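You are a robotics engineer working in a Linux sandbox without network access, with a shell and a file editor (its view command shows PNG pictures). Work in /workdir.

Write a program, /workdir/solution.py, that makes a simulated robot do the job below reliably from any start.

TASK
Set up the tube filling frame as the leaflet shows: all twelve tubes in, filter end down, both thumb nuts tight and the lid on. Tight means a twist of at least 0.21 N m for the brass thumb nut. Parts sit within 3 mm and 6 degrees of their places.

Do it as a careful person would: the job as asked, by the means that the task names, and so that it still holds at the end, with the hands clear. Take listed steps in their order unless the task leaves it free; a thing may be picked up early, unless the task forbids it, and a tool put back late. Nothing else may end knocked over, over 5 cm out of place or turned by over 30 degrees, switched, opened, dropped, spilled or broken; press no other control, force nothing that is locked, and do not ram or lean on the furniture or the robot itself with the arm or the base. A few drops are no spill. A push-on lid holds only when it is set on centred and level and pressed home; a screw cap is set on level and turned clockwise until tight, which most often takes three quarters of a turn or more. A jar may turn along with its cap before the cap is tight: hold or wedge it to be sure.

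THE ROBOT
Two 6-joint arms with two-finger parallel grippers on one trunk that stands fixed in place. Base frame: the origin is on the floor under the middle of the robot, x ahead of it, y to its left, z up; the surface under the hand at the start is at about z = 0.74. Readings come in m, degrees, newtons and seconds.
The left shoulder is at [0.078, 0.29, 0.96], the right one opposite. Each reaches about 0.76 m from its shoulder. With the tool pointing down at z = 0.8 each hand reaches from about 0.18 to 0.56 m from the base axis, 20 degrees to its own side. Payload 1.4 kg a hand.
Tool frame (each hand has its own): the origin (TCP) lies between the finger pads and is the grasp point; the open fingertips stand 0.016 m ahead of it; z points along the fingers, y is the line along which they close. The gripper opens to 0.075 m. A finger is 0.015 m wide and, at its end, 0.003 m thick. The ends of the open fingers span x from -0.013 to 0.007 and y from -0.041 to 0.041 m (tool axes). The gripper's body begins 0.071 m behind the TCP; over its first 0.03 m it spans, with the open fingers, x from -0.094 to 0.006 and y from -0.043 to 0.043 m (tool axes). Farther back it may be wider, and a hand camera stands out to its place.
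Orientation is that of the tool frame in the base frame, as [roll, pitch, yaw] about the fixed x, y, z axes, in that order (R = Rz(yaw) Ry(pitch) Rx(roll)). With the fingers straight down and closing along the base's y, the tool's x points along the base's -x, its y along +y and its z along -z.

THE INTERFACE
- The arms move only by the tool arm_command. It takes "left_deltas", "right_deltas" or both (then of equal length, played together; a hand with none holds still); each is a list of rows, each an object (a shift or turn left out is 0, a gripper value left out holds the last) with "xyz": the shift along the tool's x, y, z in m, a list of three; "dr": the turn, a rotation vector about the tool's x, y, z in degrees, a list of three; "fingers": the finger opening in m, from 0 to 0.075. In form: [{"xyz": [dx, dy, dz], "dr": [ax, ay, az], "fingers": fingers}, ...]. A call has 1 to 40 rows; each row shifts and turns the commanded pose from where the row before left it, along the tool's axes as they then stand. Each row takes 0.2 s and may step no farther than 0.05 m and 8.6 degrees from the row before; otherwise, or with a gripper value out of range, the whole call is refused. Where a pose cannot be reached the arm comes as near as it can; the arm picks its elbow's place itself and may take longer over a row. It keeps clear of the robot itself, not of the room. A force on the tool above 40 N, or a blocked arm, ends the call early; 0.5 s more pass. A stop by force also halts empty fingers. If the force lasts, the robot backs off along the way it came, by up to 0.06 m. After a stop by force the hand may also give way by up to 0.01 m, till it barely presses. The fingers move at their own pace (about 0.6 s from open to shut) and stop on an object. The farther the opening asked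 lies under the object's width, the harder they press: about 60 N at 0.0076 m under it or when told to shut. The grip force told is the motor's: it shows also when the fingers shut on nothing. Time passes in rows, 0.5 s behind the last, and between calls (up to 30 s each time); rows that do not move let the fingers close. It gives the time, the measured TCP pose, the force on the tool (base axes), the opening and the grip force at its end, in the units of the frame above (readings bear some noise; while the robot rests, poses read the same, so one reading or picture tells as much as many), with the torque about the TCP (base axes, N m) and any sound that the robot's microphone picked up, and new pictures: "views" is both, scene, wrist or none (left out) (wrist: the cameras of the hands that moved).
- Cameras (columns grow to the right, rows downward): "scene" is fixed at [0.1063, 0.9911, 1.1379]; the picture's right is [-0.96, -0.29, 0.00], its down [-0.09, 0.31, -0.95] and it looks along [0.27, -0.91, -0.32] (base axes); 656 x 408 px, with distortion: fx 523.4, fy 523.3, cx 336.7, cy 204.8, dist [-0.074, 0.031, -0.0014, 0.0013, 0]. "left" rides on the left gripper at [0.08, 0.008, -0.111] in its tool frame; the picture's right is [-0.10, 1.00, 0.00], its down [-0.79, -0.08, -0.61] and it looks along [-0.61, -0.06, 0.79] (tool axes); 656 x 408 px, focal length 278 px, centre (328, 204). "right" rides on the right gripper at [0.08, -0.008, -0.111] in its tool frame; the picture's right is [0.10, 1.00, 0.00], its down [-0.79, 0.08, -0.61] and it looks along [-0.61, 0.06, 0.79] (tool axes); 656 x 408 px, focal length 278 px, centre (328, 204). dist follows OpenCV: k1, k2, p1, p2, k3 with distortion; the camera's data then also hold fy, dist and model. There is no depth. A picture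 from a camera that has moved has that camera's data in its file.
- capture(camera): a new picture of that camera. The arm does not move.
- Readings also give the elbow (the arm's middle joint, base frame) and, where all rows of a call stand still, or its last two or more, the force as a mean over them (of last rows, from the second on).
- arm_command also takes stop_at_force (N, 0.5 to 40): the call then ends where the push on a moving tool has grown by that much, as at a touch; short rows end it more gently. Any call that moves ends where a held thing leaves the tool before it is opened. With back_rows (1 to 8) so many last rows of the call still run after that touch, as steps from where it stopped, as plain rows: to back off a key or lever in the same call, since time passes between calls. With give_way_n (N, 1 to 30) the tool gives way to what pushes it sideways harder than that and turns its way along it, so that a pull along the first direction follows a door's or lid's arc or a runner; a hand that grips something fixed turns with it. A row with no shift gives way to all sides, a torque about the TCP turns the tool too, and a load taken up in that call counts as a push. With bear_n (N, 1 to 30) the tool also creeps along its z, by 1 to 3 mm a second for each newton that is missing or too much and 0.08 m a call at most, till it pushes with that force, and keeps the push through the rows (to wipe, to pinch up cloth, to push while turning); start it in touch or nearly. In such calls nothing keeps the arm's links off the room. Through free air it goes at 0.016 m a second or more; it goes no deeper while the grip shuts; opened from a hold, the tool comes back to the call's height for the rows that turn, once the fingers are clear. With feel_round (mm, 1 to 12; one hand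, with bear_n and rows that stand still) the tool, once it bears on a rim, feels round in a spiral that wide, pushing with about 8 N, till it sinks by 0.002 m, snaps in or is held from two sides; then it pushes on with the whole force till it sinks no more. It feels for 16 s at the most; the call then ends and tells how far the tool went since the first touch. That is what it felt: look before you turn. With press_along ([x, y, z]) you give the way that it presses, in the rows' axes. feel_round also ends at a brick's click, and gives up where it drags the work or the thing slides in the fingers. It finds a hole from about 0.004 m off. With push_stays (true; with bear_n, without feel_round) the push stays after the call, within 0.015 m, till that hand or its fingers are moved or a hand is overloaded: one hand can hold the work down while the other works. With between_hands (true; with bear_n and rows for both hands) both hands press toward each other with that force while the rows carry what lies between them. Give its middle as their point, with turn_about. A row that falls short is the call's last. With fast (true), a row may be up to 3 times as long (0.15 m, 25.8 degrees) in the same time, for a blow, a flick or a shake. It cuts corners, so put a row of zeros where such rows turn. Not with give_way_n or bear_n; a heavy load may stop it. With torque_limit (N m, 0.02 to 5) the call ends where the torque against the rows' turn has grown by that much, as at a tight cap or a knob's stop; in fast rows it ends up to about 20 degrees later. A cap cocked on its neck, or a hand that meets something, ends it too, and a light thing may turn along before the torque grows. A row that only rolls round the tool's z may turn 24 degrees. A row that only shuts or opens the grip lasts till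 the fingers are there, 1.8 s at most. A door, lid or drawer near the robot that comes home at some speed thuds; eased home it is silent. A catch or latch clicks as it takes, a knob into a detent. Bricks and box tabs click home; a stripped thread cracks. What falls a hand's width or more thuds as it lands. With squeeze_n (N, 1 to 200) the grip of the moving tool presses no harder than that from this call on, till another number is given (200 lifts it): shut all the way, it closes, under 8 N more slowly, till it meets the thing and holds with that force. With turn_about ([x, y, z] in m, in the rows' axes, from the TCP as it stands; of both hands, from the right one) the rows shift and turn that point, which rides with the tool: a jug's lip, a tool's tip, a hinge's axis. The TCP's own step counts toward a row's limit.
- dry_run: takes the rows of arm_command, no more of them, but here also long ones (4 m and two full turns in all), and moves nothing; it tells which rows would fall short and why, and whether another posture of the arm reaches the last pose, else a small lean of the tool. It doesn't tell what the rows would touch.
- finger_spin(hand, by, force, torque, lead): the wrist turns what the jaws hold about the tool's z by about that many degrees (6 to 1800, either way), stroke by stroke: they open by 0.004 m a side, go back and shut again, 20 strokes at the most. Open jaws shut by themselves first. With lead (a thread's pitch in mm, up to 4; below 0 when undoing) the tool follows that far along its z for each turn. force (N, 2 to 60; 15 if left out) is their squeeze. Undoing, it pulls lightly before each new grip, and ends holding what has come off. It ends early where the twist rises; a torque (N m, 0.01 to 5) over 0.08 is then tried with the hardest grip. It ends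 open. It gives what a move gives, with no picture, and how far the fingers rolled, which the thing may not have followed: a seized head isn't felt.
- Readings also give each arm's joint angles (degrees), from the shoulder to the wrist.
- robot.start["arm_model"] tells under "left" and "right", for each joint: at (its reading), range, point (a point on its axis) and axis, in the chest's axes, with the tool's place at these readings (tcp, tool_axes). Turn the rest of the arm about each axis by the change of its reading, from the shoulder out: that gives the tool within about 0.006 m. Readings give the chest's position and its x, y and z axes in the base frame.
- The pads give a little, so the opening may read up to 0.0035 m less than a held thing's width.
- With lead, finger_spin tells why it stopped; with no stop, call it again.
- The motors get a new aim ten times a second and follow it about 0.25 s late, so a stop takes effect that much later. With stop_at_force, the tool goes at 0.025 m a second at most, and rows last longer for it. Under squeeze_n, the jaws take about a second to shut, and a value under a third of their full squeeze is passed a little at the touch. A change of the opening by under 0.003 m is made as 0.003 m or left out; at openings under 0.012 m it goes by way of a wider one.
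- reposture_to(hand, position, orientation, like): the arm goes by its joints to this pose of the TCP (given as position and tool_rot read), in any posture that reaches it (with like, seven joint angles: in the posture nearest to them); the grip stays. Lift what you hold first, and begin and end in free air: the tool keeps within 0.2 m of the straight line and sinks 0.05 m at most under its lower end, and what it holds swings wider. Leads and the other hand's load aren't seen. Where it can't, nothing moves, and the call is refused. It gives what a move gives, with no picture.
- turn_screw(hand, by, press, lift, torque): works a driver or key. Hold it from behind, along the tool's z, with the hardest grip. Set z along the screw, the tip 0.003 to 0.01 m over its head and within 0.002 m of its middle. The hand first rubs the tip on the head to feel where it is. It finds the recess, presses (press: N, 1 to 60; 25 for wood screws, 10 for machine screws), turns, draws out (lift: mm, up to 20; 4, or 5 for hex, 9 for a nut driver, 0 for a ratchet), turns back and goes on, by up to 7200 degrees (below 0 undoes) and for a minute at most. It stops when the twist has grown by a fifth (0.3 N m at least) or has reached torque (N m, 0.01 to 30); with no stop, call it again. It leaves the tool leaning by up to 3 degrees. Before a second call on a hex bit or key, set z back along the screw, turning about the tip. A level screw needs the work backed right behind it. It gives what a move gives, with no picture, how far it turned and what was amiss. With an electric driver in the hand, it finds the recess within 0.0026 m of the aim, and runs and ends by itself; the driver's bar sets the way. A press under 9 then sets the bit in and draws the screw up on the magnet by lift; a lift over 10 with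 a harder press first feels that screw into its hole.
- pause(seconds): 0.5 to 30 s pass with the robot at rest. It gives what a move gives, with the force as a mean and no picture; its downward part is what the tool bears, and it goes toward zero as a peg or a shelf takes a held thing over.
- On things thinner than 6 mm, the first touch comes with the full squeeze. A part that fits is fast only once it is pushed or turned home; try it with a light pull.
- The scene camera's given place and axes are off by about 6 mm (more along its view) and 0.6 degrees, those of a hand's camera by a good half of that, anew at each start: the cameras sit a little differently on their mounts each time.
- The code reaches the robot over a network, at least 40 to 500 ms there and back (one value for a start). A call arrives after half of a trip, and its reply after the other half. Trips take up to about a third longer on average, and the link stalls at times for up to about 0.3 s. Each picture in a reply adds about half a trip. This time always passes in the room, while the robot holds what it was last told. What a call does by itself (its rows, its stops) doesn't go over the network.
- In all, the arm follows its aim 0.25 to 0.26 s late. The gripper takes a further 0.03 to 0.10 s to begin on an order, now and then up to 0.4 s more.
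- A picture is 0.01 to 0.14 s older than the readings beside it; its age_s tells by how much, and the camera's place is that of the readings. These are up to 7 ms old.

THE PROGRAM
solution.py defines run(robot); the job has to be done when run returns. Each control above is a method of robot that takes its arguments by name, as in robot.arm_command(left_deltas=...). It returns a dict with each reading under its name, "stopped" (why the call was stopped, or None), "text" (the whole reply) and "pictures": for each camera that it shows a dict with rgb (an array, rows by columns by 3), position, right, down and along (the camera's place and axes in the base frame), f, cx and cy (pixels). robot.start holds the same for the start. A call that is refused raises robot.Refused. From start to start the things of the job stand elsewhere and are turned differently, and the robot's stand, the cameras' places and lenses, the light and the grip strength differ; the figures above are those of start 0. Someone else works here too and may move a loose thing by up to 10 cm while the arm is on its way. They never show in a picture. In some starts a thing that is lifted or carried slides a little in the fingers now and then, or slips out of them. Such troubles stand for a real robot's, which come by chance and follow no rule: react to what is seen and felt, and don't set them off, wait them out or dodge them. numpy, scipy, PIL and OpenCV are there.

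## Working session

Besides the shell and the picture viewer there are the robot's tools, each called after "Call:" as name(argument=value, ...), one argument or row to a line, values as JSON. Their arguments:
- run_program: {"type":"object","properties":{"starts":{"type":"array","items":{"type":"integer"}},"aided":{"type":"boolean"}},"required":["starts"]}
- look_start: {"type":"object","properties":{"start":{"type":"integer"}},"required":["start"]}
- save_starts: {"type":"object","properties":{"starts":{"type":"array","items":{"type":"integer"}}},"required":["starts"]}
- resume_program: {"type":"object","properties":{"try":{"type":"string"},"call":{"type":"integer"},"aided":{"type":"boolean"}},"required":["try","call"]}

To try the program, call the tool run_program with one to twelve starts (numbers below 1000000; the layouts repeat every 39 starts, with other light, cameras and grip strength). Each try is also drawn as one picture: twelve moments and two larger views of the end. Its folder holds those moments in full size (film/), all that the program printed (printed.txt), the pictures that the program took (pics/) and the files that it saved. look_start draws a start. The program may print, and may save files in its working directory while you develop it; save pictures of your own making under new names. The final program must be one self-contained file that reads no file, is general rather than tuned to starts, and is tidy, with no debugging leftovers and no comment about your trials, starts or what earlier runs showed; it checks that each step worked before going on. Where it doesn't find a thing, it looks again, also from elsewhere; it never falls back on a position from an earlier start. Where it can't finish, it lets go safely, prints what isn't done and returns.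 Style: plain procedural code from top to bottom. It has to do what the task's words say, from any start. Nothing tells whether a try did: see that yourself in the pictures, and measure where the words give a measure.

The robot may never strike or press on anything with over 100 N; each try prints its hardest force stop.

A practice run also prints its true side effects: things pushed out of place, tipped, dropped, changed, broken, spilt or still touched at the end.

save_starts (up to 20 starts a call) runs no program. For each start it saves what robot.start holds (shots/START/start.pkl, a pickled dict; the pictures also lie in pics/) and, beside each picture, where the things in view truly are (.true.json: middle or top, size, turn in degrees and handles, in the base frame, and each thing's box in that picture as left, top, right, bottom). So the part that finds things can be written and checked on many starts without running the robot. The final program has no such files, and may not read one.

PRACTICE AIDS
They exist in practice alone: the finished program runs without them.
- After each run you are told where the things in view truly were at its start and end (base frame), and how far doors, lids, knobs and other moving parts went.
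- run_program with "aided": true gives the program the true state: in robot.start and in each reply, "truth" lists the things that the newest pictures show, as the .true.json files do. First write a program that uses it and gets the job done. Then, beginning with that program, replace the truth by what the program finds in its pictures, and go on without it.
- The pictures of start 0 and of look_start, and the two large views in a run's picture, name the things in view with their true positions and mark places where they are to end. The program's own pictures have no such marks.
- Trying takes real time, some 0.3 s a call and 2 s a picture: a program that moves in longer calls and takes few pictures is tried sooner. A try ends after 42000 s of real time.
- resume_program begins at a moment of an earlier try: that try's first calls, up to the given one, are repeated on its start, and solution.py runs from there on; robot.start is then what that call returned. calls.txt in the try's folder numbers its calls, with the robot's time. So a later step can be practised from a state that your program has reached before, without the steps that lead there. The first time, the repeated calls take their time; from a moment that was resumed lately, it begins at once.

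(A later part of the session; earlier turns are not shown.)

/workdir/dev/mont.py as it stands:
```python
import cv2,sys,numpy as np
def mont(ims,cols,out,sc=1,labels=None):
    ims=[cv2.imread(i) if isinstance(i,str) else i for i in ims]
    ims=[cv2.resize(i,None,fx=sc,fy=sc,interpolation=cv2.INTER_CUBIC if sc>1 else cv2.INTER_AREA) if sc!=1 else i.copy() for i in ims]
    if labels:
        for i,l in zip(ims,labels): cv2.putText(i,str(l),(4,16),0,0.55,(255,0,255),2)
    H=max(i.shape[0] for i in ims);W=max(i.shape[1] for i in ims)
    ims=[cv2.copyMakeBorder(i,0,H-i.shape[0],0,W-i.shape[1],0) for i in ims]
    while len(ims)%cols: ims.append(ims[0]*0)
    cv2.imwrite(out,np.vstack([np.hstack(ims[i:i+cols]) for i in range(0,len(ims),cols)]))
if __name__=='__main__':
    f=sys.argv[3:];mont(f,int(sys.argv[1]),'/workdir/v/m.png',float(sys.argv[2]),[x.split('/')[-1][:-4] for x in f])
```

```bash
cd /workdir; cat src/g_job.py
```

```text
# ---------------------------------------------------------------- handling

MISHAPS = (RuntimeError, LookupError, ValueError)
SQUEEZE = {"base": 200, "pad": 200, "block": 200, "tray": 200, "tube": 22, "sleeve": 20, "nut": 20, "lid": 20}


def make_room(hand, poses):
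    """Note where a hand is going to work, and park the other one if it is near."""
    angles = true_joints(hand, np.vstack([shift(0, 0, 60) @ np.array(poses), poses]))
    S["posture"] = hand, angles[len(poses)]
    if arm_gap(hand, np.vstack([line(angles_now(hand), angles[0]), angles])).min() < 50:
        park(OTHER[hand])


def approach(hand, name, offset, opening):
    """Go over a pose given on a part, and look. Gives whether the part is still as it was thought to be."""
    expected, root = where(name), S["parent"][name] or name
    make_room(hand, [expected @ offset])
    view = observe(travel(hand, above(hand, expected @ offset, opening), opening, look=True))
    if not view["shown"] & {name, root}:
        locate(root)
        make_room(hand, [expected @ offset])
        travel(hand, above(hand, expected @ offset, opening), opening)
    points = part_points(name)
    return length(apply(where(name), points) - apply(expected, points)).max() < 8


def come_down(hand, goal, within=1.2, heights=(12,)):
    """Go down to a pose by stages. A touch within the last few mm counts as being there."""
    travel(hand, shift(0, 0, heights[0]) @ goal)
    for height, lower in zip(heights, heights[1:] + (0,)):
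        settle(hand, shift(0, 0, height) @ goal, within=within)
        slide(hand, shift(0, 0, lower) @ goal, 6, rest=2)
    for _ in range(2):
        miss = (goal - tool(hand))[:3, 3]
        if (miss[2] < -1.2 or length(miss[:2]) > 2 * within) and not (touches(hand) and length(miss) < 4.5):
            creep(hand, (0, 0, 0), miss * (0.6, 0.6, 1 if miss[2] < 0 else 0.5))


def grip(hand, name, firmly=False):
    """Shut the fingers, and check by their opening that the part is between them."""
    set_fingers(hand, 0, 6, squeeze_n=200 if firmly else SQUEEZE[kind(name)])
    if not -4.5 < S["opening"][hand] - WIDTH[kind(name)] < 3 + 12 * abs(tool(hand)[2, 1]):
        gap = S["opening"][hand]
        S["doubted"].add(name)
        set_fingers(hand, OPENING[kind(name)], 4)
        raise RuntimeError(f"the fingers met {gap:.0f} mm instead of the {kind(name)}")


def pick(hand, name, grasp):
    """Take a part and lift it clear. Gives whether it was still there to be taken."""
    taking, holding = grasp
    if not approach(hand, name, taking, OPENING[kind(name)]):
        return False
    come_down(hand, where(name) @ taking, heights=(30, 8) if kind(name) in ("tube", "sleeve") else (14,))
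    grip(hand, name)
    held = inverse(holding) @ taking @ inverse(tool(hand)) @ where(name)
    held[1, 3] -= (held @ holding)[1, 3]
    lean = abs(np.arcsin(taking[2, 1])) / DEG
    set_pose(name, hand, tool(hand) @ held, spread((1 + lean / 4, 1, 1 + lean / 4), (1, 0.7, 1 + lean / 4)), tool(hand))
    S["hold"][name] = holding
    slide(hand, shift(0, 0, 30 if kind(name) == "tube" else 15) @ tool(hand), 8, afresh=MASS[kind(name)] > 0.1)
    check_hold(hand, name, rise(hand, look=True))
    return True


def check_hold(hand, name, view):
    """Check by the opening and by a picture that a part is in the hand; in doubt, the other hand has a look."""
    if S["opening"][hand] < WIDTH[kind(name)] - 5:
        raise RuntimeError(f"the {kind(name)} has slipped out")
    if name not in observe(view)["shown"] | view["hidden"] and name not in look_at_part(name)["shown"]:
        S["doubted"].add(name)
        raise RuntimeError(f"the {kind(name)} doesn't sit in the hand as it should")
    return view


def let_go(hand, name, parent, pose, deviations):
    """Open the fingers, draw back and look. Till the part shows at this pose, it is in doubt."""
    set_pose(name, parent, pose, deviations)
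    S["doubted"].add(name)
    set_fingers(hand, OPENING[kind(name)] - 3 * (name in TUBES), 4)
    observe(rise(hand, look=True))


def put_on_table(hand, name, onward, keep_clear=None):
    """Set a held part down. One that hangs askew is set down as it was taken, which brings it level."""
    holds, as_meant = holds_on(name)
    costs = np.array([IMPOSSIBLE * (name in S["doubted"]), 1 if as_meant else 6])
    _, _, hold, spot = stage_plan(name, {hand: (holds, costs)}, onward, keep_clear)
    if spot is None:
        raise RuntimeError(f"no room to set the {kind(name)} down")
    make_room(hand, [spot @ holds[hold]])
    view = travel(hand, above(hand, spot @ holds[hold], S["opening"][hand]), look=True)
    if hold and not as_meant:
        set_pose(name, hand, tool(hand) @ inverse(holds[hold]), spread(3, 3))
    else:
        observe(view)
    come_down(hand, shift(0, 0, -1) @ spot @ inverse(S["pose"][name]), 1.5)
    pose = where(name)
    let_go(hand, name, None, flat(pose[0, 3], pose[1, 3], heading(pose)), on_table(2, 2))


def hole_points(name):
    """The points of a part that have to meet a post or a hole."""
    return np.array([(x, 0.0, 0.0) for x in (POSTS if name in LONG_PARTS + ("lid",) else (0,))])


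def seat_errors(name, seat):
    """How far a held part's hole points are from its seat: sideways and upward."""
    misses = apply(where(name), hole_points(name)) - apply(where(SEATS[kind(name)][0]) @ seat, hole_points(name))
    return length(misses[:, :2]).max(), misses[:, 2].max()


def line_up(hand, name, seat, height, nudge):
    """Bring a held part over its seat, by pictures of both hands."""
    for attempt in range(5):
        goal = shift(*nudge, height) @ where(SEATS[kind(name)][0]) @ seat @ inverse(S["pose"][name])
        if settle(hand, goal, S["pose"][name][:3, 3], 0.7, 0.5 if len(hole_points(name)) > 1 else 1.2) and attempt > 0:
            return
        if attempt < 4:
            check_hold(hand, name, picture(hand))
        if attempt == 0:
            watch_over(hand, name, seat)


def watch_over(hand, name, seat):
    """Look at a held part and its seat with the other hand, across the line of sight of the hand that holds it."""
    support, _, _, depth = SEATS[kind(name)]
    heights = (-75, -35, 0, 20) if name in LONG_PARTS else (-5, 5, 15, 25, 35)
    round_about = [(x, y, depth + z) for z in heights for x, y in ((-7, 0), (7, 0), (0, -7), (0, 7))]
    points = apply(where(support) @ seat, (hole_points(name)[:, None] + round_about).reshape(-1, 3))
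    across = points.mean(0) - (tool(hand) @ S["mount"][hand])[:3, 3]
    view = look_at(points, ("base", support, name), [OTHER[hand]], across)
    if not view["shown"] & {"base", support}:
        locate("base")
    return view


def thread(hand, name, seat):
    """Start a held part onto its posts or into its hole; where it stands on the edge, lift it and try beside."""
    depth = SEATS[kind(name)][3]
    push = min(depth + 1, 12 if name in LONG_PARTS else 9)
    lead = S["lead"].setdefault((hand, kind(name)), 0.4 * unit((where(name) - SHOULDER[hand])[:2, 3]))
    for attempt in range(12):
        nudge = 0.4 * np.sqrt(max(attempt - 2, 0)) * np.array([np.cos(2.4 * attempt), np.sin(2.4 * attempt)])
        line_up(hand, name, seat, depth + 3.5, nudge + lead)
        sink = seat_errors(name, seat)[1] - depth + push
        view = slide(hand, shift(0, 0, -sink) @ tool(hand), 2.5, rest=2, look=True)
        loosen(name, spread((1, 1.5, 1), (1.5, 0.4, 1.5)), tool(hand))
        check_hold(hand, name, view)
        watch_over(hand, name, seat)
        sideways, height = seat_errors(name, seat)
        if sideways < 3.5 and height < depth - 0.55 * push:
            lead *= 0.9
            return
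        lead[:] = np.clip(lead - 0.3 * (where(name) - where(SEATS[kind(name)][0]) @ seat)[:2, 3].clip(-2, 2), -1.5, 1.5)
        slide(hand, shift(0, 0, depth + 6 - height) @ tool(hand), 4, afresh=True)
        loosen(name, spread(1, (1, 0.4, 1)), tool(hand))
    raise RuntimeError(f"the {kind(name)} doesn't go onto its place")


def put_in_frame(hand, name):
    """Seat a held part. Gives False if this hold doesn't allow it."""
    support, _, _, depth = SEATS[kind(name)]
    holds, as_meant = holds_on(name)
    costs, drops = seat_costs(hand, name, seat_poses(name), holds[:1 + as_meant], obstacles())
    costs[:, 1:] += 1
    if (costs.min() >= IMPOSSIBLE or name in S["doubted"]) and name not in TUBES:
        return False
    place, _, spin = best(costs)
    seat, drop = free_seats(name)[place] @ symmetries(name)[spin], drops[best(costs)]

    def goal(height):
        return shift(0, 0, height) @ where(support) @ seat @ inverse(S["pose"][name])

    make_room(hand, [goal(0), goal(depth)])
    view = check_hold(hand, name, travel(hand, above(hand, goal(depth + 8), S["opening"][hand]), look=True))
    if not view["shown"] & {"base", support}:
        watch_over(hand, name, seat)
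    travel(hand, goal(depth + 8))
    thread(hand, name, seat)
    press = 6 if name == "lid" else 1
    slide(hand, shift(0, 0, drop - press - seat_errors(name, seat)[1]) @ tool(hand), 5, stop_at_force=28)
    let_go(hand, name, support, where(support) @ seat, spread(0.8 if kind(name) == "tube" else 0.3, (0.4, 0.4, 1.5)))
    return True


def tow(name, post, way, path):
    """Tow a flat part by a fingertip in its post hole, or the base by its post."""
    maps = obstacles(family(name))
    path = tow_cost(name, post, path, maps)[1]
    start, end = tow_ends(post, path)
    _, hand, hold = tow_hold(name, start, end, maps)
    if hand is None:
        raise RuntimeError(f"no hand can tow the {kind(name)}")
    hold = inverse(where(name)) @ hold
    make_room(hand, [shift(*(end - start)) @ where(name) @ hold])
    if not approach(hand, name, shift(0, 0, 6) @ hold, OPENING["base"] * (name == "base")):
        return
    begin_at = where(name) @ hold
    if name == "base":
        come_down(hand, begin_at)
        grip(hand, name)
    else:
        come_down(hand, shift(*-way, 2) @ begin_at, 0.8, (5,))
        slide(hand, shift(*begin_at[:2, 3] - way - tool(hand)[:2, 3], -9) @ tool(hand), 3)
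    try:
        haul(hand, end - start + 3 * way * (name != "base"), name == "base")
    finally:
        gone = (tool(hand) - begin_at)[:2, 3]
        pose = flat(*path[int(np.clip(gone @ way / TOW_STEP + 0.5, 0, len(path) - 1))])
        set_pose(name, None, shift(*start + gone - apply(pose, (post, 0, 0))[:2]) @ pose, on_table(8, 14))
        if name == "base":
            set_fingers(hand, OPENING["base"], 4)
    if name != "base":
        slide(hand, shift(0, 0, 22) @ tool(hand), 6, afresh=True)
    if name not in observe(rise(hand, look=True))["shown"]:
        locate(name)


def haul(hand, stretch, lifting):
    """Walk the hand over a level stretch, lifting the end of what it grips or else pressing its fingertip in."""
    start, distance, way = tool(hand), length(stretch), unit(stretch)
    bear(hand, np.array((0, 0, 6) if lifting else (*3 * way, -3)))
    if lifting and (tool(hand) - start)[2, 3] < 7:
        bear(hand, np.array((0, 0, 8.5)))
    marks = [-np.inf] * 3 + [0]
    while marks[-1] < distance - 5 and marks[-1] > marks[-4] + 8:
        goal = shift(*min(distance, marks[-1] + 25) * way, 3 if lifting else (tool(hand) - start)[2, 3]) @ start
        slide(hand, goal, 8, rest=0)
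        marks.append((tool(hand) - start)[:2, 3] @ way)
    if lifting:
        slide(hand, shift(0, 0, (start - tool(hand))[2, 3]) @ tool(hand), 8, rest=0)
    bear(hand, np.zeros(3))


def draw_in(name):
    """Bring a nut in from beyond the usual grasps. The hand lies on its side and pinches the rim of the head.

    The nut hangs askew in this pinch, so the fingers open by stages. They leave it with the head midway between them.
    """
    _, hand, hold, stretch = pinch_plan(name)
    if hand is None:
        raise RuntimeError("the nut is out of reach")
    back = shift(*25 * unit(stretch))
    if not approach(hand, name, inverse(where(name)) @ back @ upright(name) @ hold, PINCH_OPENING):
        return
    come_down(hand, back @ upright(name) @ hold)
    observe(picture(hand))
    start = upright(name) @ hold
    slide(hand, start, 3, rest=2)
    settle(hand, start, (1, 0, 16), 1.2)
    try:
        set_fingers(hand, 0, 6, squeeze_n=SQUEEZE["nut"])
        if not 9 < S["opening"][hand] < 16:
            raise RuntimeError("the fingers have missed the nut's rim")
        for step in ((0, 0, 5), (*stretch, 5), (*stretch, 1)):
            slide(hand, shift(*step) @ start, 4, rest=2)
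    finally:
        for opening in (16, PINCH_OPENING):
            set_fingers(hand, opening, 4)
        gone = (tool(hand) - start)[:2, 3]
        set_pose(name, None, shift(*gone) @ where(name), on_table(2, 6))
        settle(hand, shift(*gone + 3 * unit(stretch), 1) @ start, (1, 0, 16), 1.2)
        slide(hand, back @ shift(*gone, 2) @ start, 5)
    if name not in observe(rise(hand, look=True))["shown"]:
        locate(name)


def set_aside(name, onward, keep_clear):
    """Move a part out of an area. Gives whether a hand can do that."""
    _, hand, grasp = relay_plan(name, onward, keep_clear)
    if hand and pick(hand, name, grasp):
        put_on_table(hand, name, onward, keep_clear)
    return hand is not None


def tow_or_clear(name, moves, blockers):
    """Take the first step of a plan of tows: set aside what is in its way, else tow."""
    onward, margin = (grasp_costs, 60) if name == "base" else (onward_costs, 25)
    if not blockers:
        tow(name, *moves[0])
    elif not any(set_aside(other, onward(other), swept(name, moves, margin)) for other in blockers):
        raise RuntimeError(f"the way of the {name} can't be cleared")


def bring_in(name):
    """One step toward having a part in reach that no hand can take where it is."""
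    moves, blockers = fetch_plan(name) if name in LONG_PARTS else ([], [])
    if moves:
        return tow_or_clear(name, moves, blockers)
    lane, neighbours = lane_to(name)
    if any(set_aside(other, onward_costs(other), lane) for other in neighbours):
        return
    if neighbours and reach_to(neighbours[0]) < reach_to(name) - 30:
        bring_in(neighbours[0])
    elif name in NUTS and where(name)[2, 2] > 0.9:
        draw_in(name)
    else:
        raise RuntimeError(f"the {kind(name)} is out of reach")


def station_base():
    """One step toward having the base where the hands can work on it. Gives whether it is there."""
    moves, blockers = tow_plan("base", station_costs, lambda pose, maps: 0)
    if moves:
        tow_or_clear("base", moves, blockers)
    return not moves


def advance(name):
    """One step toward having a part in the frame. Gives whether it is there."""
    if seated(name):
        return True
    hand = carrier(name)
    if hand:
        if not put_in_frame(hand, name):
            put_on_table(hand, name, onward_costs(name))
        return False
    cost, hand, grasp = direct_plan(name)
    if cost >= IMPOSSIBLE:
        _, hand, grasp = relay_plan(name, onward_costs(name))
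    if hand:
        pick(hand, name, grasp)
    else:
        bring_in(name)
    return False


def free_hand(hand):
    """After a mishap: give up what has left the fingers, and bring the hand into free air."""
    for name in children(hand):
        if S["opening"][hand] < WIDTH[kind(name)] - 5 or "left the tool" in (S["reply"]["stopped"] or ""):
            forget(name)
    if not children(hand) and 3 < S["opening"][hand] < 60 and S["reply"][hand + "_finger_force"] > 3:
        set_fingers(hand, S["opening"][hand] + 12, 4)
    rise(hand)


def recover():
    for hand in sorted(SIDE, key=children, reverse=True):
        free_hand(hand)


def set_down_strays(wanted=()):
    """Set down what the hands hold, other than these parts. Gives whether there was anything."""
    strays = [name for hand in SIDE for name in children(hand) if name not in wanted]
    for name in strays:
        put_on_table(carrier(name), name, grasp_costs(name))
    return bool(strays)


def persist(step, *arguments):
    """Repeat a step till it tells that it is done, recovering from mishaps and making sure of parts in doubt."""
    S["failures"], shaken = [], False
    for _ in range(40):
        try:
            if shaken:
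                recover()
            shaken = False
            clear_doubts()
            if not set_down_strays(arguments) and step(*arguments):
                return
        except MISHAPS as mishap:
            print("Trying again:", mishap)
            shaken = True
            S["failures"].append(S["posture"])
            if len(S["failures"]) > 7:
                raise
    raise RuntimeError("the work doesn't come to an end")


def next_tube():
    shoulder = SHOULDER[nearer_hand("rack")][:3, 3]
    return min((name for name in TUBES if not seated(name)), key=lambda name: length(where(name)[:3, 3] - shoulder))
```

```bash
cd /workdir; sed -n 95,234p src/c_space.py; sed -n 8,183p src/d_move.py
```

```text
    heights = np.where(behind, np.minimum(100 + 2.5 * distance_from(~behind), 300), 110 * aside)
    S.update(ground=with_robot(heights), inland=distance_from(~bare) - distance_from(bare))


def obstacles(skip=()):
    """For each margin, the height that a point has to keep."""
    heights, maps, reached = np.maximum(S["ground"], part_heights(standing(skip))), [], 0
    disc = np.hypot(*np.indices((5, 5)) - 2) < 2.3
    for sideways, upward in MARGINS:
        heights, reached = cv2.dilate(heights, disc.astype(np.uint8), iterations=(sideways - reached) // 4), sideways
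        maps.append(np.maximum(heights, SMALL_PARTS_TOP * (sideways == 24)) + upward)
    return maps


def balls(hand, angles):
    centres = [arm_balls(hand, angles), apply(link_frames(hand, angles)[6], HAND_BALLS[:, :3])]
    return apply(stand_error(hand), np.concatenate(centres, -2))


def tool_poses(hand, angles):
    return stand_error(hand) @ link_frames(hand, angles)[6]


def angles_now(hand):
    return true_joints(hand, tool(hand))


def crowding(hand, angles, points, maps, level):
    """For rows of joint angles, how many of these tool points and of the arm's balls come too near to things.

    The wrist also has to stay ahead of the shoulder's axis, where the arm would change its posture.
    """
    places = apply(tool_poses(hand, angles).astype(np.float32), points)
    centres = balls(hand, angles)[:, :len(ARM_BALLS)]
    lower = np.where((points[:, 2] < -10) & (level == 0), 4, 0)
    at_shoulder = (length(places[..., :2] - SHOULDER[hand][:2, 3]) < 95) & (places[..., 2] < 290)
    wrists = (link_frames(hand, angles)[4] - SHOULDER[hand])[:, :2, 3]
    folded = wrists[:, 0] * np.cos(angles[:, 0]) + wrists[:, 1] * np.sin(angles[:, 0]) < 70
    return ((at_shoulder | (places[..., 2] - lower < maps[level][cells(places)])).sum(1)
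            + (centres[..., 2] < maps[3][cells(centres)]).sum(1) + folded)


def arm_gap(hand, angles):
    """For rows of joint angles, the gap to the other arm and to what that carries."""
    other = OTHER[hand]
    held = [apply(where(name), part_points(name)[::9]) for name in children(other)]
    centres = np.vstack([balls(other, angles_now(other))] + held)
    radii = np.r_[BALL_RADII, np.zeros(len(centres) - len(BALL_RADII))]
    return (length(balls(hand, angles)[:, :, None] - centres) - BALL_RADII[:, None] - radii).min((1, 2))


def line(start, end, step=3 * DEG):
    return np.linspace(start, end, 2 + int(abs(end - start).max() / step))


def straight(hand, start, end):
    """Joint angles along a straight way of the tool."""
    step = to_step(inverse(start) @ end)
    count = 2 + int(length(step[3:]) / 8 + length(step[:3]) / (3 * DEG))
    return true_joints(hand, np.array([start @ to_pose(share * step) for share in np.linspace(0, 1, count)]))


def way_out(hand, pose, points, maps, level):
    """The way from a pose up into free air, as joint angles.

    Where it has to, it bends toward the shoulder or back along the fingers; a narrow way may also bend aside.
    """
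    rises, room = np.arange(0, 240, 8), min(0, joint_room(hand, true_joints(hand, pose)))
    rooms = (room - 0.2 * DEG, max(room - 2.5 * DEG, -3.5 * DEG))
    inward, slants = (SHOULDER[hand] - pose)[:3, 3], np.array((45, -45, 90, -90) if level == 1 else ())
    backs = unit(np.vstack([inward, -pose[:3, 2], apply(turn(2, slants * DEG), inward)])[:, :2])
    bends = ((0, 0), (0.25, 40), (0.25, 16), (0.7, 40), (0.7, 16), (1.5, 40), (0.7, 0), (0.7, 72))
    for least_room, back, (slope, knee) in itertools.product(rooms, backs, bends):
        angles = true_joints(hand, shift(*np.outer(back, slope * np.maximum(rises - knee, 0)), rises) @ pose)
        angles = angles[np.cumprod(joint_room(hand, angles) > least_room) > 0]
        free = np.flatnonzero(crowding(hand, angles, points, maps, level) == 0)
        if len(free) and not (slope and crowding(hand, angles[1 + knee // 8:free[0] + 1], points, maps, 0).any()):
            return angles[:free[0] + 1]
    return None


def connect(hand, start, end, points, maps, level):
    """Legs in joint space from one free posture to another, found by growing a random tree from each."""
    least_gap = min(60, *arm_gap(hand, np.array([start, end])) - 1)

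    def free(first, second):
        angles = line(first, second, 2 * DEG)
        return all((crowding(hand, some, points, maps, level) == 0).all() and (arm_gap(hand, some) > least_gap).all()
                   for some in (angles[::-5], angles))

    def nearest(tree, angles):
        return tree[length((np.array([way[-1] for way in tree]) - angles) * (1, 1, 1, 0.6, 0.5, 0.3)).argmin()]

    trees, random = ([[start]], [[end]]), np.random.default_rng(0)
    way = [start, end] if free(start, end) else None
    for attempt in range(0 if way else 900):
        target = start + random.uniform(-0.2, 1.2) * (end - start) + random.normal((0, -0.4, 0, 0, 0, 0), 0.3)
        target[3] = np.pi - random.uniform(-10, 55) * DEG - target[1] - target[2]
        branch = nearest(trees[attempt % 2], target)
        target = branch[-1] + (target - branch[-1]) * min(1, random.uniform(0.1, 0.9) / length(target - branch[-1]))
        if joint_room(hand, target) > 5 * DEG and free(branch[-1], target):
            trees[attempt % 2].append(branch + [target])
            other = nearest(trees[1 - attempt % 2], target)
            if free(target, other[-1]):
                way = (branch + [target] + other[::-1])[::-1 if attempt % 2 else 1]
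                break
    legs = []
    while way and len(way) > 1:
        last = next((i for i in range(len(way) - 1, 1, -1) if free(way[0], way[i])), 1)
        legs, way = legs + [line(way[0], way[last])], way[last:]
    return legs


def ways(hand, poses, opening):
    """For wide margins and then for narrow ones: the ways out of these poses, with what is needed to join them."""
    maps = obstacles()
    held = [apply(S["pose"][name], part_points(name)) for name in children(hand)]
    points = np.vstack([hand_points(hand, opening)] + held)
    for level in (2, 1):
        legs = [way_out(hand, pose, points, maps, level) for pose in poses]
        if all(leg is not None for leg in legs):
            yield legs, (points, maps, level)


def above(hand, pose, opening):
    """The nearest pose in free air over this one."""
    for (leg,), _ in ways(hand, [pose], opening):
        return tool_poses(hand, leg[-1])
    raise RuntimeError(f"no free air over the {hand} hand's goal")


def route(hand, goal, opening):
    """Legs in joint space that take the hand and its load out, across and down to a pose."""
    for (out, back), space in ways(hand, (tool(hand), goal), opening):
        across = connect(hand, out[-1], back[-1], *space)
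        if across:
            return [out] + across + [back[::-1]]
    raise RuntimeError(f"no free way for the {hand} hand")


def pointing(x, y, z, yaw, tilt=0, lean=0):
    """A tool pose with the fingers down, tilted away from the camera and leaning toward one finger (degrees)."""
    return shift(x, y, z) @ turn(2, yaw * DEG) @ turn(1, (180 - tilt) * DEG) @ turn(0, lean * DEG)


def control(name, **arguments):
    try:
        note_readings(getattr(S["robot"], name)(**arguments))
    except S["robot"].Refused as refusal:
        raise RuntimeError(f"the robot refuses: {refusal}") from refusal
    return S["reply"]


def command(hand, aims, fingers=None, look=False, **options):
    """Send rows that lead the commanded pose through these joint readings."""
    for start in range(0, len(aims), 40):
        poses = link_frames(hand, np.vstack([S["aim"][hand], aims[start:start + 40]]))[6]
        steps = [to_step(step) for step in inverse(poses[:-1]) @ poses[1:]]
        rows = [dict(xyz=(step[3:] / 1000).round(7).tolist(), dr=(step[:3] / DEG).round(5).tolist()) for step in steps]
        if fingers is not None and start == 0:
            rows[0]["fingers"] = fingers / 1000
        views = "wrist" if look and start + 40 >= len(aims) else "none"
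        reply = control("arm_command", **{hand + "_deltas": rows}, views=views, **options)
        S["aim"][hand] = aims[start:start + 40][-1]
        if reply["stopped"] or "out of reach" in reply["text"]:
            S["aim"][hand], S["slack"][hand], S["bias"][hand] = S["joints"][hand], np.zeros(6), np.zeros(6)
            if not reply["stopped"]:
                # as after a stop, make the commanded pose the measured one
                control("reposture_to", hand=hand, position=reply[hand + "_position"],
                        orientation=reply[hand + "_tool_rot"], like=reply[hand + "_joint angles"])
            if reply["stopped"] or np.any(np.round(steps, 6)):
                raise RuntimeError(reply["stopped"] or "out of reach")
    return picture(hand, reply["pictures"]) if look else None


def picture(hand, pictures=()):
    if hand not in pictures:
        pictures = S["robot"].capture(camera=hand)["pictures"]
    return make_view(hand, pictures[hand])


def set_fingers(hand, opening, rows=2, look=False, **options):
    return command(hand, np.tile(S["aim"][hand], (rows, 1)), opening, look, **options)


def timed(hand, leg, speed):
    """One posture for each row of a leg, easing in and out."""
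    poses = link_frames(hand, leg)[6]
    turns = np.arccos((((poses[1:, :3, :3] * poses[:-1, :3, :3]).sum((1, 2)) - 1) / 2).clip(-1, 1))
    gaps = np.maximum(length(np.diff(poses[:, :3, 3], axis=0)) / speed, turns / (min(7.5, 0.4 * speed) * DEG))
    gaps = np.maximum(gaps, abs(np.diff(leg, axis=0)).max(1) / (8 * DEG))
    progress = np.r_[0, np.cumsum(gaps + 1e-9)]
    for count in itertools.count(1):
        paces = np.minimum(1, np.minimum(np.arange(count) + 1, count - np.arange(count)) / 3)
        if paces.sum() >= progress[-1]:
            marks = np.cumsum(paces) / paces.sum() * progress[-1]
            return np.array([np.interp(marks, progress, column) for column in leg.T]).T


def drive(hand, readings, bias=None, rest=1, **options):
    """Move through joint readings, the first being the present ones, aiming ahead of the joints' friction.

    The aim keeps its present offset from the readings, unless another is given for the end.
    """
    offset, slack, aims = S["aim"][hand] - S["slack"][hand] - readings[0], S["slack"][hand], []
    offsets = np.linspace(offset, offset if bias is None else bias, len(readings))
    for before, after, offset in zip(readings, readings[1:], offsets[1:]):
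        slack = np.where(abs(after - before) > 0.01 * DEG, FRICTION * np.sign(after - before), slack)
        aims.append(after + offset + slack)
    S["slack"][hand] = slack
    return command(hand, np.array(aims + aims[-1:] * rest), **options)


def droop(hand, joints):
    """How far the aim has to lie beyond these readings to bear the hand's load."""
    return -gravity_torques(hand, joints, loads(hand)) / STIFFNESS


def learn_bias(hand):
    """At rest in free air, note how far the readings stay behind the aim."""
    lag = S["aim"][hand] - S["slack"][hand] - S["joints"][hand] - droop(hand, S["joints"][hand])
    S["bias"][hand] = (S["bias"][hand] + lag.clip(-3 * DEG, 3 * DEG)) / 2


def follow(hand, legs, speeds=40, afresh=False, **options):
    """Move along legs of true joint angles at so many mm a row. Afresh, the aim sheds what a touch has added."""
    angles = np.vstack([legs[0][:1]] + [timed(hand, *each) for each in zip(legs, np.broadcast_to(speeds, len(legs)))])
    if joint_room(hand, angles).min() < min(-4 * DEG, joint_room(hand, angles[0]) - 3 * DEG):
        raise RuntimeError(f"the {hand} arm can't reach there")
    readings = np.array([readings_at(hand, each) for each in angles])
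    return drive(hand, readings, S["bias"][hand] + droop(hand, readings[-1]) if afresh else None, **options)


def slide(hand, goal, speed=12, **options):
    """Move the tool straight to a pose."""
    return follow(hand, [straight(hand, tool(hand), goal)], speed, **options)


def travel(hand, goal, opening=None, look=False):
    """Move the tool to a pose by a free way, slowly near things. The fingers change their opening only in free air."""
    legs = route(hand, goal, S["opening"][hand] if opening is None else max(opening, S["opening"][hand]))
    legs = [(leg, speed) for leg, speed in zip(legs, [24] + [30 if children(hand) else 42] * (len(legs) - 2) + [16])
            if abs(leg[-1] - leg[0]).max() > 0.02 * DEG]
    if opening is not None and abs(opening - S["opening"][hand]) > 2 and len(legs) > 1:
        follow(hand, *zip(legs.pop(0)), rest=0)
    if not legs:
        return set_fingers(hand, opening, look=look)
    view = follow(hand, *zip(*legs), True, rest=2, fingers=opening, look=look)
    learn_bias(hand)
    return view


def rise(hand, look=False):
    """Take the hand and its load up into free air."""
    return travel(hand, above(hand, tool(hand), S["opening"][hand]), look=look)


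def levers(hand, point):
    """How a point of the tool moves with each joint."""
    pose, jacobian = true_tool(hand, S["joints"][hand])
    twists = jacobian[:, ARM_SLOT[hand]][:, OFFSET]
    return np.cross(twists[:3].T, apply(pose, point)).T + twists[3:]


def bear(hand, force, point=(0, 0, 0)):
    """Stay in place and push with a force in N, by aiming as far beyond as the soft joints give."""
    joints = S["joints"][hand]
    bias = S["bias"][hand] + droop(hand, joints) + force @ levers(hand, point) / 1000 / STIFFNESS
    drive(hand, np.tile(joints, (6, 1)), bias)


def touches(hand):
    return S["reply"][hand + "_contact_force"][2] > 10


def creep(hand, point, miss):
    """Shift a point of the tool a little in free air, sparing the sticky wrist joints."""
    if touches(hand):
        raise RuntimeError(f"the {hand} hand has met something")
    arm = levers(hand, point)[:, :3]
    change = np.pad(np.linalg.solve(arm.T @ arm + 25 ** 2 * np.eye(3), arm.T @ miss), (0, 3))
    if abs(change).max() > 15 * DEG:
        raise RuntimeError(f"the {hand} hand is far from its aim")
    drive(hand, S["joints"][hand] + np.linspace(0, change, 2 + int(length(miss) / 4)), rest=0)


def settle(hand, goal, point=(0, 0, 0), within=1.0, turned=1.5):
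    """Correct the tool till a point of it is where the goal has it. Gives whether it was there already.

    The elbow comes to rest somewhere else after every move, so its share of the miss is only partly made up for.
    """
    for attempt in range(5):
        miss, scatter = apply(goal, point) - apply(tool(hand), point), ELBOW_SCATTER * levers(hand, point)[:, 2]
        weighted = np.linalg.solve(within ** 2 * np.diag([1, 1, 4]) + np.outer(scatter, scatter), miss)
        if length(to_step(inverse(tool(hand)) @ goal)[:3]) > turned * DEG and attempt < 3:
            slide(hand, goal, 4, rest=2)
        elif miss @ weighted > 1:
            creep(hand, point, 0.9 * miss - 0.35 * scatter * (scatter @ weighted))
        else:
            return attempt == 0
    return False


def park(hand):
    goal = pointing(230, 440 * SIDE[hand], 270, 35 * SIDE[hand])
    if length(tool(hand)[:3, 3] - goal[:3, 3]) > 40:
        travel(hand, goal)


# ---------------------------------------------------------------- looking

# x, y, z, yaw, tilt and lean of the left hand; the right one mirrors them
SURVEY = ((290, 130, 245, -5, 0, 0), (440, 110, 215, -20, 18, 0), (480, 330, 215, -70, 15, -12),
          (520, 380, 215, 15, 22, 0), (340, 230, 215, 60, 0, 10), (280, 440, 235, -10, -6, 0))
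```

```bash
cd /workdir/dev; cat harness.py wrapper.py; cat t94.py; sed -n 1,80p dbg.py
```

```text
"""dev wrapper: logs calls, snapshots the state at each picture, traces functions"""
import resource,pickle,shutil,time,sys,importlib.util,traceback,numpy as np,cv2,os,glob
np.set_printoptions(precision=1,suppress=True,linewidth=200)
TRUE={'filling frame base':'base','red rubber pad':'pad','white tube block':'block','black sleeve':'sleeve','cork-tipped tube':'tube','funnel tray':'tray','yellow lid':'lid','brass thumb nut':'nut','wooden tube rack':'rack'}
class Proxy:
    def __init__(s,robot,m): s.r=robot;s.m=m;s.n=0;s.start=robot.start;s.Refused=robot.Refused;s.f=open('log.pkl','wb');s.t=0
    def __getattr__(s,k):
        def call(**a):
            r=getattr(s.r,k)(**a);s.n+=1;s.t=r.get('time_s',s.t)
            pickle.dump(dict(n=s.n,call=k,args=a,reply={x:y for x,y in r.items() if x not in('pictures','arm_model')},aim=dict(s.m.S['aim']),slack=dict(s.m.S['slack'])),s.f);s.f.flush()
            odd=[l for l in r.get('text','').split('\n') if l and not l.startswith(('left_','right_','chest','time_s','taken','truth','stops so far')) and 'joints allow' not in l and 'picture' not in l and 'camera' not in l]
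            if odd: s.m.trace('  !',' | '.join(odd).replace('(the readings are from after the stop); the commanded pose is now the measured one','')[:200])
            return r
        return call
def state(m): 
    S=m.S;return {k:(S[k].astype(np.float32) if k=='cov' else S[k]) for k in S if k not in('robot','fits','ground','inland','chances','reply','views')}
def brief(a):
    if isinstance(a,np.ndarray):
        if a.shape==(4,4): return f'<{a[0,3]:.0f},{a[1,3]:.0f},{a[2,3]:.0f}>'
        return np.array2string(a,precision=1) if a.size<5 else f'#{len(a)}'
    if isinstance(a,dict): return '{}' if 'shown' not in a else ''
    if isinstance(a,(list,tuple)): return '('+','.join(brief(x) for x in a[:4])+')'
    if callable(a): return getattr(a,'__name__','f')
    if isinstance(a,(float,np.floating)): return f'{a:.1f}'
    return str(a)
TRACED='persist draw_in pick put_in_frame put_on_table tow haul thread let_go locate confirm search tighten stroke watch_over recover grip forget detect tow_or_clear'.split()
def load(robot,src='/workdir/dev/main.py'):
    shutil.copy(src,'main_used.py');sp=importlib.util.spec_from_file_location('main','main_used.py');m=importlib.util.module_from_spec(sp);sp.loader.exec_module(m)
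    P=Proxy(robot,m);tf=open('trace.txt','w');os.makedirs('snap',exist_ok=True);os.makedirs('ck',exist_ok=True);m.count=0;depth=[0]
    def trace(*a): print(f'c{P.n} p{m.count} t{P.t:.0f}',' '*depth[0],*a,file=tf,flush=True)
    m.trace=trace;mv=m.make_view
    def make_view(hand,pic):
        m.count+=1;cv2.imwrite(f'snap/{m.count:03d}.png',pic['rgb'][...,::-1])
        pickle.dump(dict(S=state(m),hand=hand,call=P.n,pic={k:v for k,v in pic.items() if k!='rgb'},truth=m.S['reply'].get('truth')),open(f'snap/{m.count:03d}.pkl','wb'))
        return mv(hand,pic)
    m.make_view=make_view;mt=m.map_table
    def map_table(v):
        mt(v);np.savez_compressed('table.npz',**{k:m.S[k].astype(np.float16) for k in('ground','inland')})
    m.map_table=map_table
    def wrap(name):
        f=getattr(m,name)
        def g(*a,**k):
            if name=='detect' and not m.S.get('surveyed'): return f(*a,**k)
            trace(name,*[brief(x) for x in a]);depth[0]+=1
            if name=='persist': m.S['surveyed']=1;pickle.dump(dict(S=state(m),done=list(m.done)),open(f'ck/{P.n}.pkl','wb'))
            try: r=f(*a,**k)
            except RuntimeError as e:
                if not getattr(e,'told',0): trace('RAISE',str(e)[:70]);e.told=1
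                raise
            finally: depth[0]-=1
            if name in('grip','haul','stroke'): h=a[0];R=m.S['reply'];trace(' =',r and (round(r[0],1),' '.join(f'{x:.2f}' for x in r[1])),f"open {m.S['opening'][h]:.1f} {'grip' if name=='grip' else 'G'} {R[h+'_finger_force']} F",R[h+'_contact_force'],'T',R[h+'_torque'])
            if name=='detect': trace(' =',round(r,2))
            return r
        g.__name__=name;setattr(m,name,g)
    for n in TRACED:
        if hasattr(m,n): wrap(n)
    ob=m.observe
    def observe(v):
        r=ob(v);sh=lambda s:' '.join(sorted(n.replace(' ','').replace('tube','t').replace('sleeve','s') for n in s))
        bad=set(m.S['pose'])-v['shown']-v['hidden'];held=''
        for h in m.SIDE:
            for n in m.children(h):
                held+=f" held {n} {'ok' if n in v['shown'] else 'hid' if n in v['hidden'] else 'BAD'} {brief(m.where(n)[:3,3])}"
        trace(' see',v['hand'][0],len(v['shown']),'bad:',sh(bad),held);return r
    m.observe=observe
    se=m.seat_errors
    def seat_errors(name,seat):
        r=se(name,seat);h=m.carrier(name);k=m.kind(name);d=m.where(name)[:3,3]-(m.where(m.SEATS[k][0])@seat)[:3,3]-(0,0,m.SEATS[k][3])
        rad=m.unit((m.where(name)-m.SHOULDER[h])[:3,3]*(1,1,0));B=np.array([rad,np.cross((0,0,1),rad),(0,0,1)])
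        trace(' err',k,B@d,f'side {r[0]:.1f} top {r[1]-m.SEATS[k][3]:.1f}','F',(B@m.S['reply'][h+'_contact_force']));return r
    m.seat_errors=seat_errors
    m.done=[]
    if os.environ.get('SKIPLOST','0')=='1':
        srch=m.search
        def search(name):
            if m.kind(name)!='tube': return srch(name)
            trace('LOST',name);m.set_pose(name,'block',m.where('block')@m.shift(0,-300,-900),m.spread(.1,.1))
        m.search=search
    return m,P
def save(m,name='end.pkl'): pickle.dump(state(m),open(name,'wb'))
def restore(m,P,run,call):
    d=pickle.load(open(f'/workdir/runs/{run}/ck/{call}.pkl','rb'));m.S.clear();m.S.update(d['S']);m.S.setdefault('lead',{});m.S.setdefault('failures',[]);m.S.setdefault('posture',(None,np.zeros(6)));m.S.update(robot=P,fits={},cov=m.S['cov'].astype(float))
    shutil.copy(f'/workdir/runs/{run}/table.npz','table.npz');m.S.update({k:v.astype(np.float32) for k,v in np.load('table.npz').items()})
    m.note_readings(P.start);m.done[:]=d['done'];P.n=call
def do_audit(m,name):
    m.wrap=lambda a:(a+np.pi)%(2*np.pi)-np.pi;m.joints_for=lambda h,p:m.readings_at(h,m.true_joints(h,p))
    _,hand,tools=m.stroke_plan(name);g=tools[len(tools)//2];U=lambda:m.upright(name)
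    m.make_room(hand,U()@tools);m.approach(hand,name,m.inverse(m.where(name))@U()@g,39);m.come_down(hand,U()@g);m.settle(hand,U()@g,within=1.2)
    m.grip(hand,name,True);t0=m.tool(hand);c=U();out=[]
    for a in (1,2,3,4,5,6,7,8,10,12):
        m.drive(hand,np.array([m.S['joints'][hand] if a==1 else q,q:=m.joints_for(hand,c@m.turn(2,-a*m.DEG)@m.inverse(c)@t0)]),rest=2) if a==1 else m.command(hand,np.tile(m.S['aim'][hand]-q+(q:=m.joints_for(hand,c@m.turn(2,-a*m.DEG)@m.inverse(c)@t0)),(3,1)))
        out.append(f"{np.degrees(m.wrap(m.heading(t0)-m.heading(m.tool(hand)))):.1f}:{m.S['reply'][hand+'_torque'][2]:.2f}")
    m.trace('AUDIT',f'tilt {np.degrees(np.arccos(-g[2,2])):.0f}',' '.join(out))
    m.set_fingers(hand,39,3);m.travel(hand,m.above(hand,m.tool(hand),39))
def job(robot,upto=None,resume=None,before=None,tubes=12,tight=True,audit=False):
    m,P=load(robot)
    if resume: restore(m,P,*resume)
    else: m.begin(P)
    if upto: m.STEPS=m.STEPS[:m.STEPS.index(upto)+1]
    m.STEPS=[x for x in m.STEPS if x not in m.TUBES[tubes:] and (tight or not x.startswith('tight'))]
    m.print=lambda *a:m.trace('PRINT',' '.join(map(str,a))[:50])
    try:
        if before: before(m,P)
        if audit and 'lid' in m.STEPS:
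            m.STEPS.remove('lid');m.assemble(m.done);m.STEPS.append('lid')
            try: do_audit(m,'nut 1')
            except RuntimeError as e: m.trace('AUDITFAIL',e);m.recover()
        m.assemble(m.done)
        for h in m.SIDE: m.withdraw(h)
    except RuntimeError as e: print('FAILED',e)
    except Exception: print(traceback.format_exc()[-900:])
    save(m);print('done to',m.done[-1:],P.n,'calls',round(P.t),'s',round(time.process_time()),'cpu',sum('Trying' in l for l in open('trace.txt')),'retries',resource.getrusage(0).ru_maxrss>>10,'MB')
    return m,P
import sys;sys.path.insert(0,'/workdir/dev')
import harness
def run(robot): harness.job(robot)
from dbg import *
for run in('050_start1052','050_start1039'):
    loadstate(run);h='left';a=m.angles_now(h);P=m.tool(h);maps=m.obstacles();pts=np.vstack([m.hand_points(h,m.S['opening'][h])]+[m.apply(m.S['pose'][n],m.part_points(n)) for n in m.children(h)])
    print(run,P[:3,3],np.degrees(a),'room',np.degrees(m.joint_room(h,a)))
    for dz in (0,8,16,32,64):
        A=m.true_joints(h,m.shift(0,0,dz)@P)[None];pl=m.apply(m.tool_poses(h,A),pts);w=(m.link_frames(h,A)[4]-m.SHOULDER[h])[:,:2,3]
        print(dz,np.degrees(A[0]),'room %.1f'%np.degrees(m.joint_room(h,A[0])),'atsh',((m.length(pl[...,:2]-m.SHOULDER[h][:2,3])<95)&(pl[...,2]<290)).sum(),'fold %.0f'%(w[0]@(np.cos(A[0,0]),np.sin(A[0,0]))),[int(m.crowding(h,A,pts,maps,l)[0]) for l in(0,1,2)])
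import cv2,numpy as np,pickle,time
import main as m
from mont import mont
np.set_printoptions(precision=2,suppress=True,linewidth=170)
def overlay(view,sc=1,names=None,label=''):
    im=view['rgb'].astype(np.uint8)[...,::-1].copy()
    e=cv2.Canny(view['mask'].astype(np.uint8)*255,1,2)>0;im[e]=(255,255,0)
    if sc!=1: im=cv2.resize(im,None,fx=sc,fy=sc,interpolation=cv2.INTER_CUBIC)
    C=m.true_camera(view)[0];B=m.occluders(C)
    for n in names or m.S['pose']:
        L=m.outline(view,n,m.inverse(C)@m.where(n),B)
        if not len(L['pixels']): continue
        o,f=m.find_edges(view,L,2)
        for u,g in zip(L['pixels'],f&(abs(o)<1)): cv2.circle(im,tuple(np.int32(((u+.5)*sc-.5)*8)),6,(0,255,0) if g else (255,0,255),-1,cv2.LINE_AA,3)
    if label: cv2.putText(im,label,(4,im.shape[0]-8),0,.5,(0,255,255),1)
    return im
def planar(n):
    M=m.where(n);return np.r_[M[:3,3],np.degrees(m.heading(M))]
def loadstate(run,name='end.pkl'):
    d=pickle.load(open(f'/workdir/runs/{run}/{name}','rb'));st=d.get('S',d)
    m.S.clear();m.S.update(st);m.S['cov']=m.S['cov'].astype(float);m.S['fits']={};m.S['inland']=None;m.S.setdefault('failures',[])
    try: m.S.update({k:v.astype(np.float32) for k,v in np.load(f'/workdir/runs/{run}/table.npz').items()})
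    except Exception: pass
    return d
def snap(run,n):
    d=loadstate(run,f'snap/{n:03d}.pkl');return m.make_view(d['hand'],dict(d['pic'],rgb=cv2.imread(f'/workdir/runs/{run}/snap/{n:03d}.png')[...,::-1]))
COL=dict(base=(200,90,40),pad=(40,40,220),block=(255,255,255),rack=(90,160,210),tube=(0,0,0),sleeve=(20,20,20),tray=(170,170,170),nut=(0,150,200),lid=(0,230,255))
def topview(label='',marks=()):
    g=m.S['ground'];im=np.dstack([np.clip(150-g*.4,0,255)]*3).astype(np.uint8);im[m.S['inland']>0]=(120,170,140)
    P=lambda p:((np.array(p)[...,:2]-m.GRID_CORNER)[...,::-1]/m.CELL).round().astype(np.int32)
    for n in sorted(m.S['pose'],key=lambda n:m.where(n)[2,3]):
        for pts in m.PART_POINTS[m.kind(n)]:
            h=cv2.convexHull(P(m.apply(m.where(n),pts)));cv2.fillConvexPoly(im,h,COL[m.kind(n)]);cv2.polylines(im,[h],True,(60,60,60),1)
    for h in m.SIDE:
        for r in (490,534,690): cv2.circle(im,P(m.SHOULDER[h][:3,3]),int(r/2),(255,255,0) if r<600 else (255,0,255),1)
    for n,pose,c in marks:
        cv2.polylines(im,[cv2.convexHull(P(m.apply(pose,m.PART_POINTS[m.kind(n)][0])))],True,c,1)
    im=np.ascontiguousarray(im[::-1,::-1][20:420,50:750]);cv2.putText(im,str(label),(4,16),0,.55,(0,255,255),1);return im
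```

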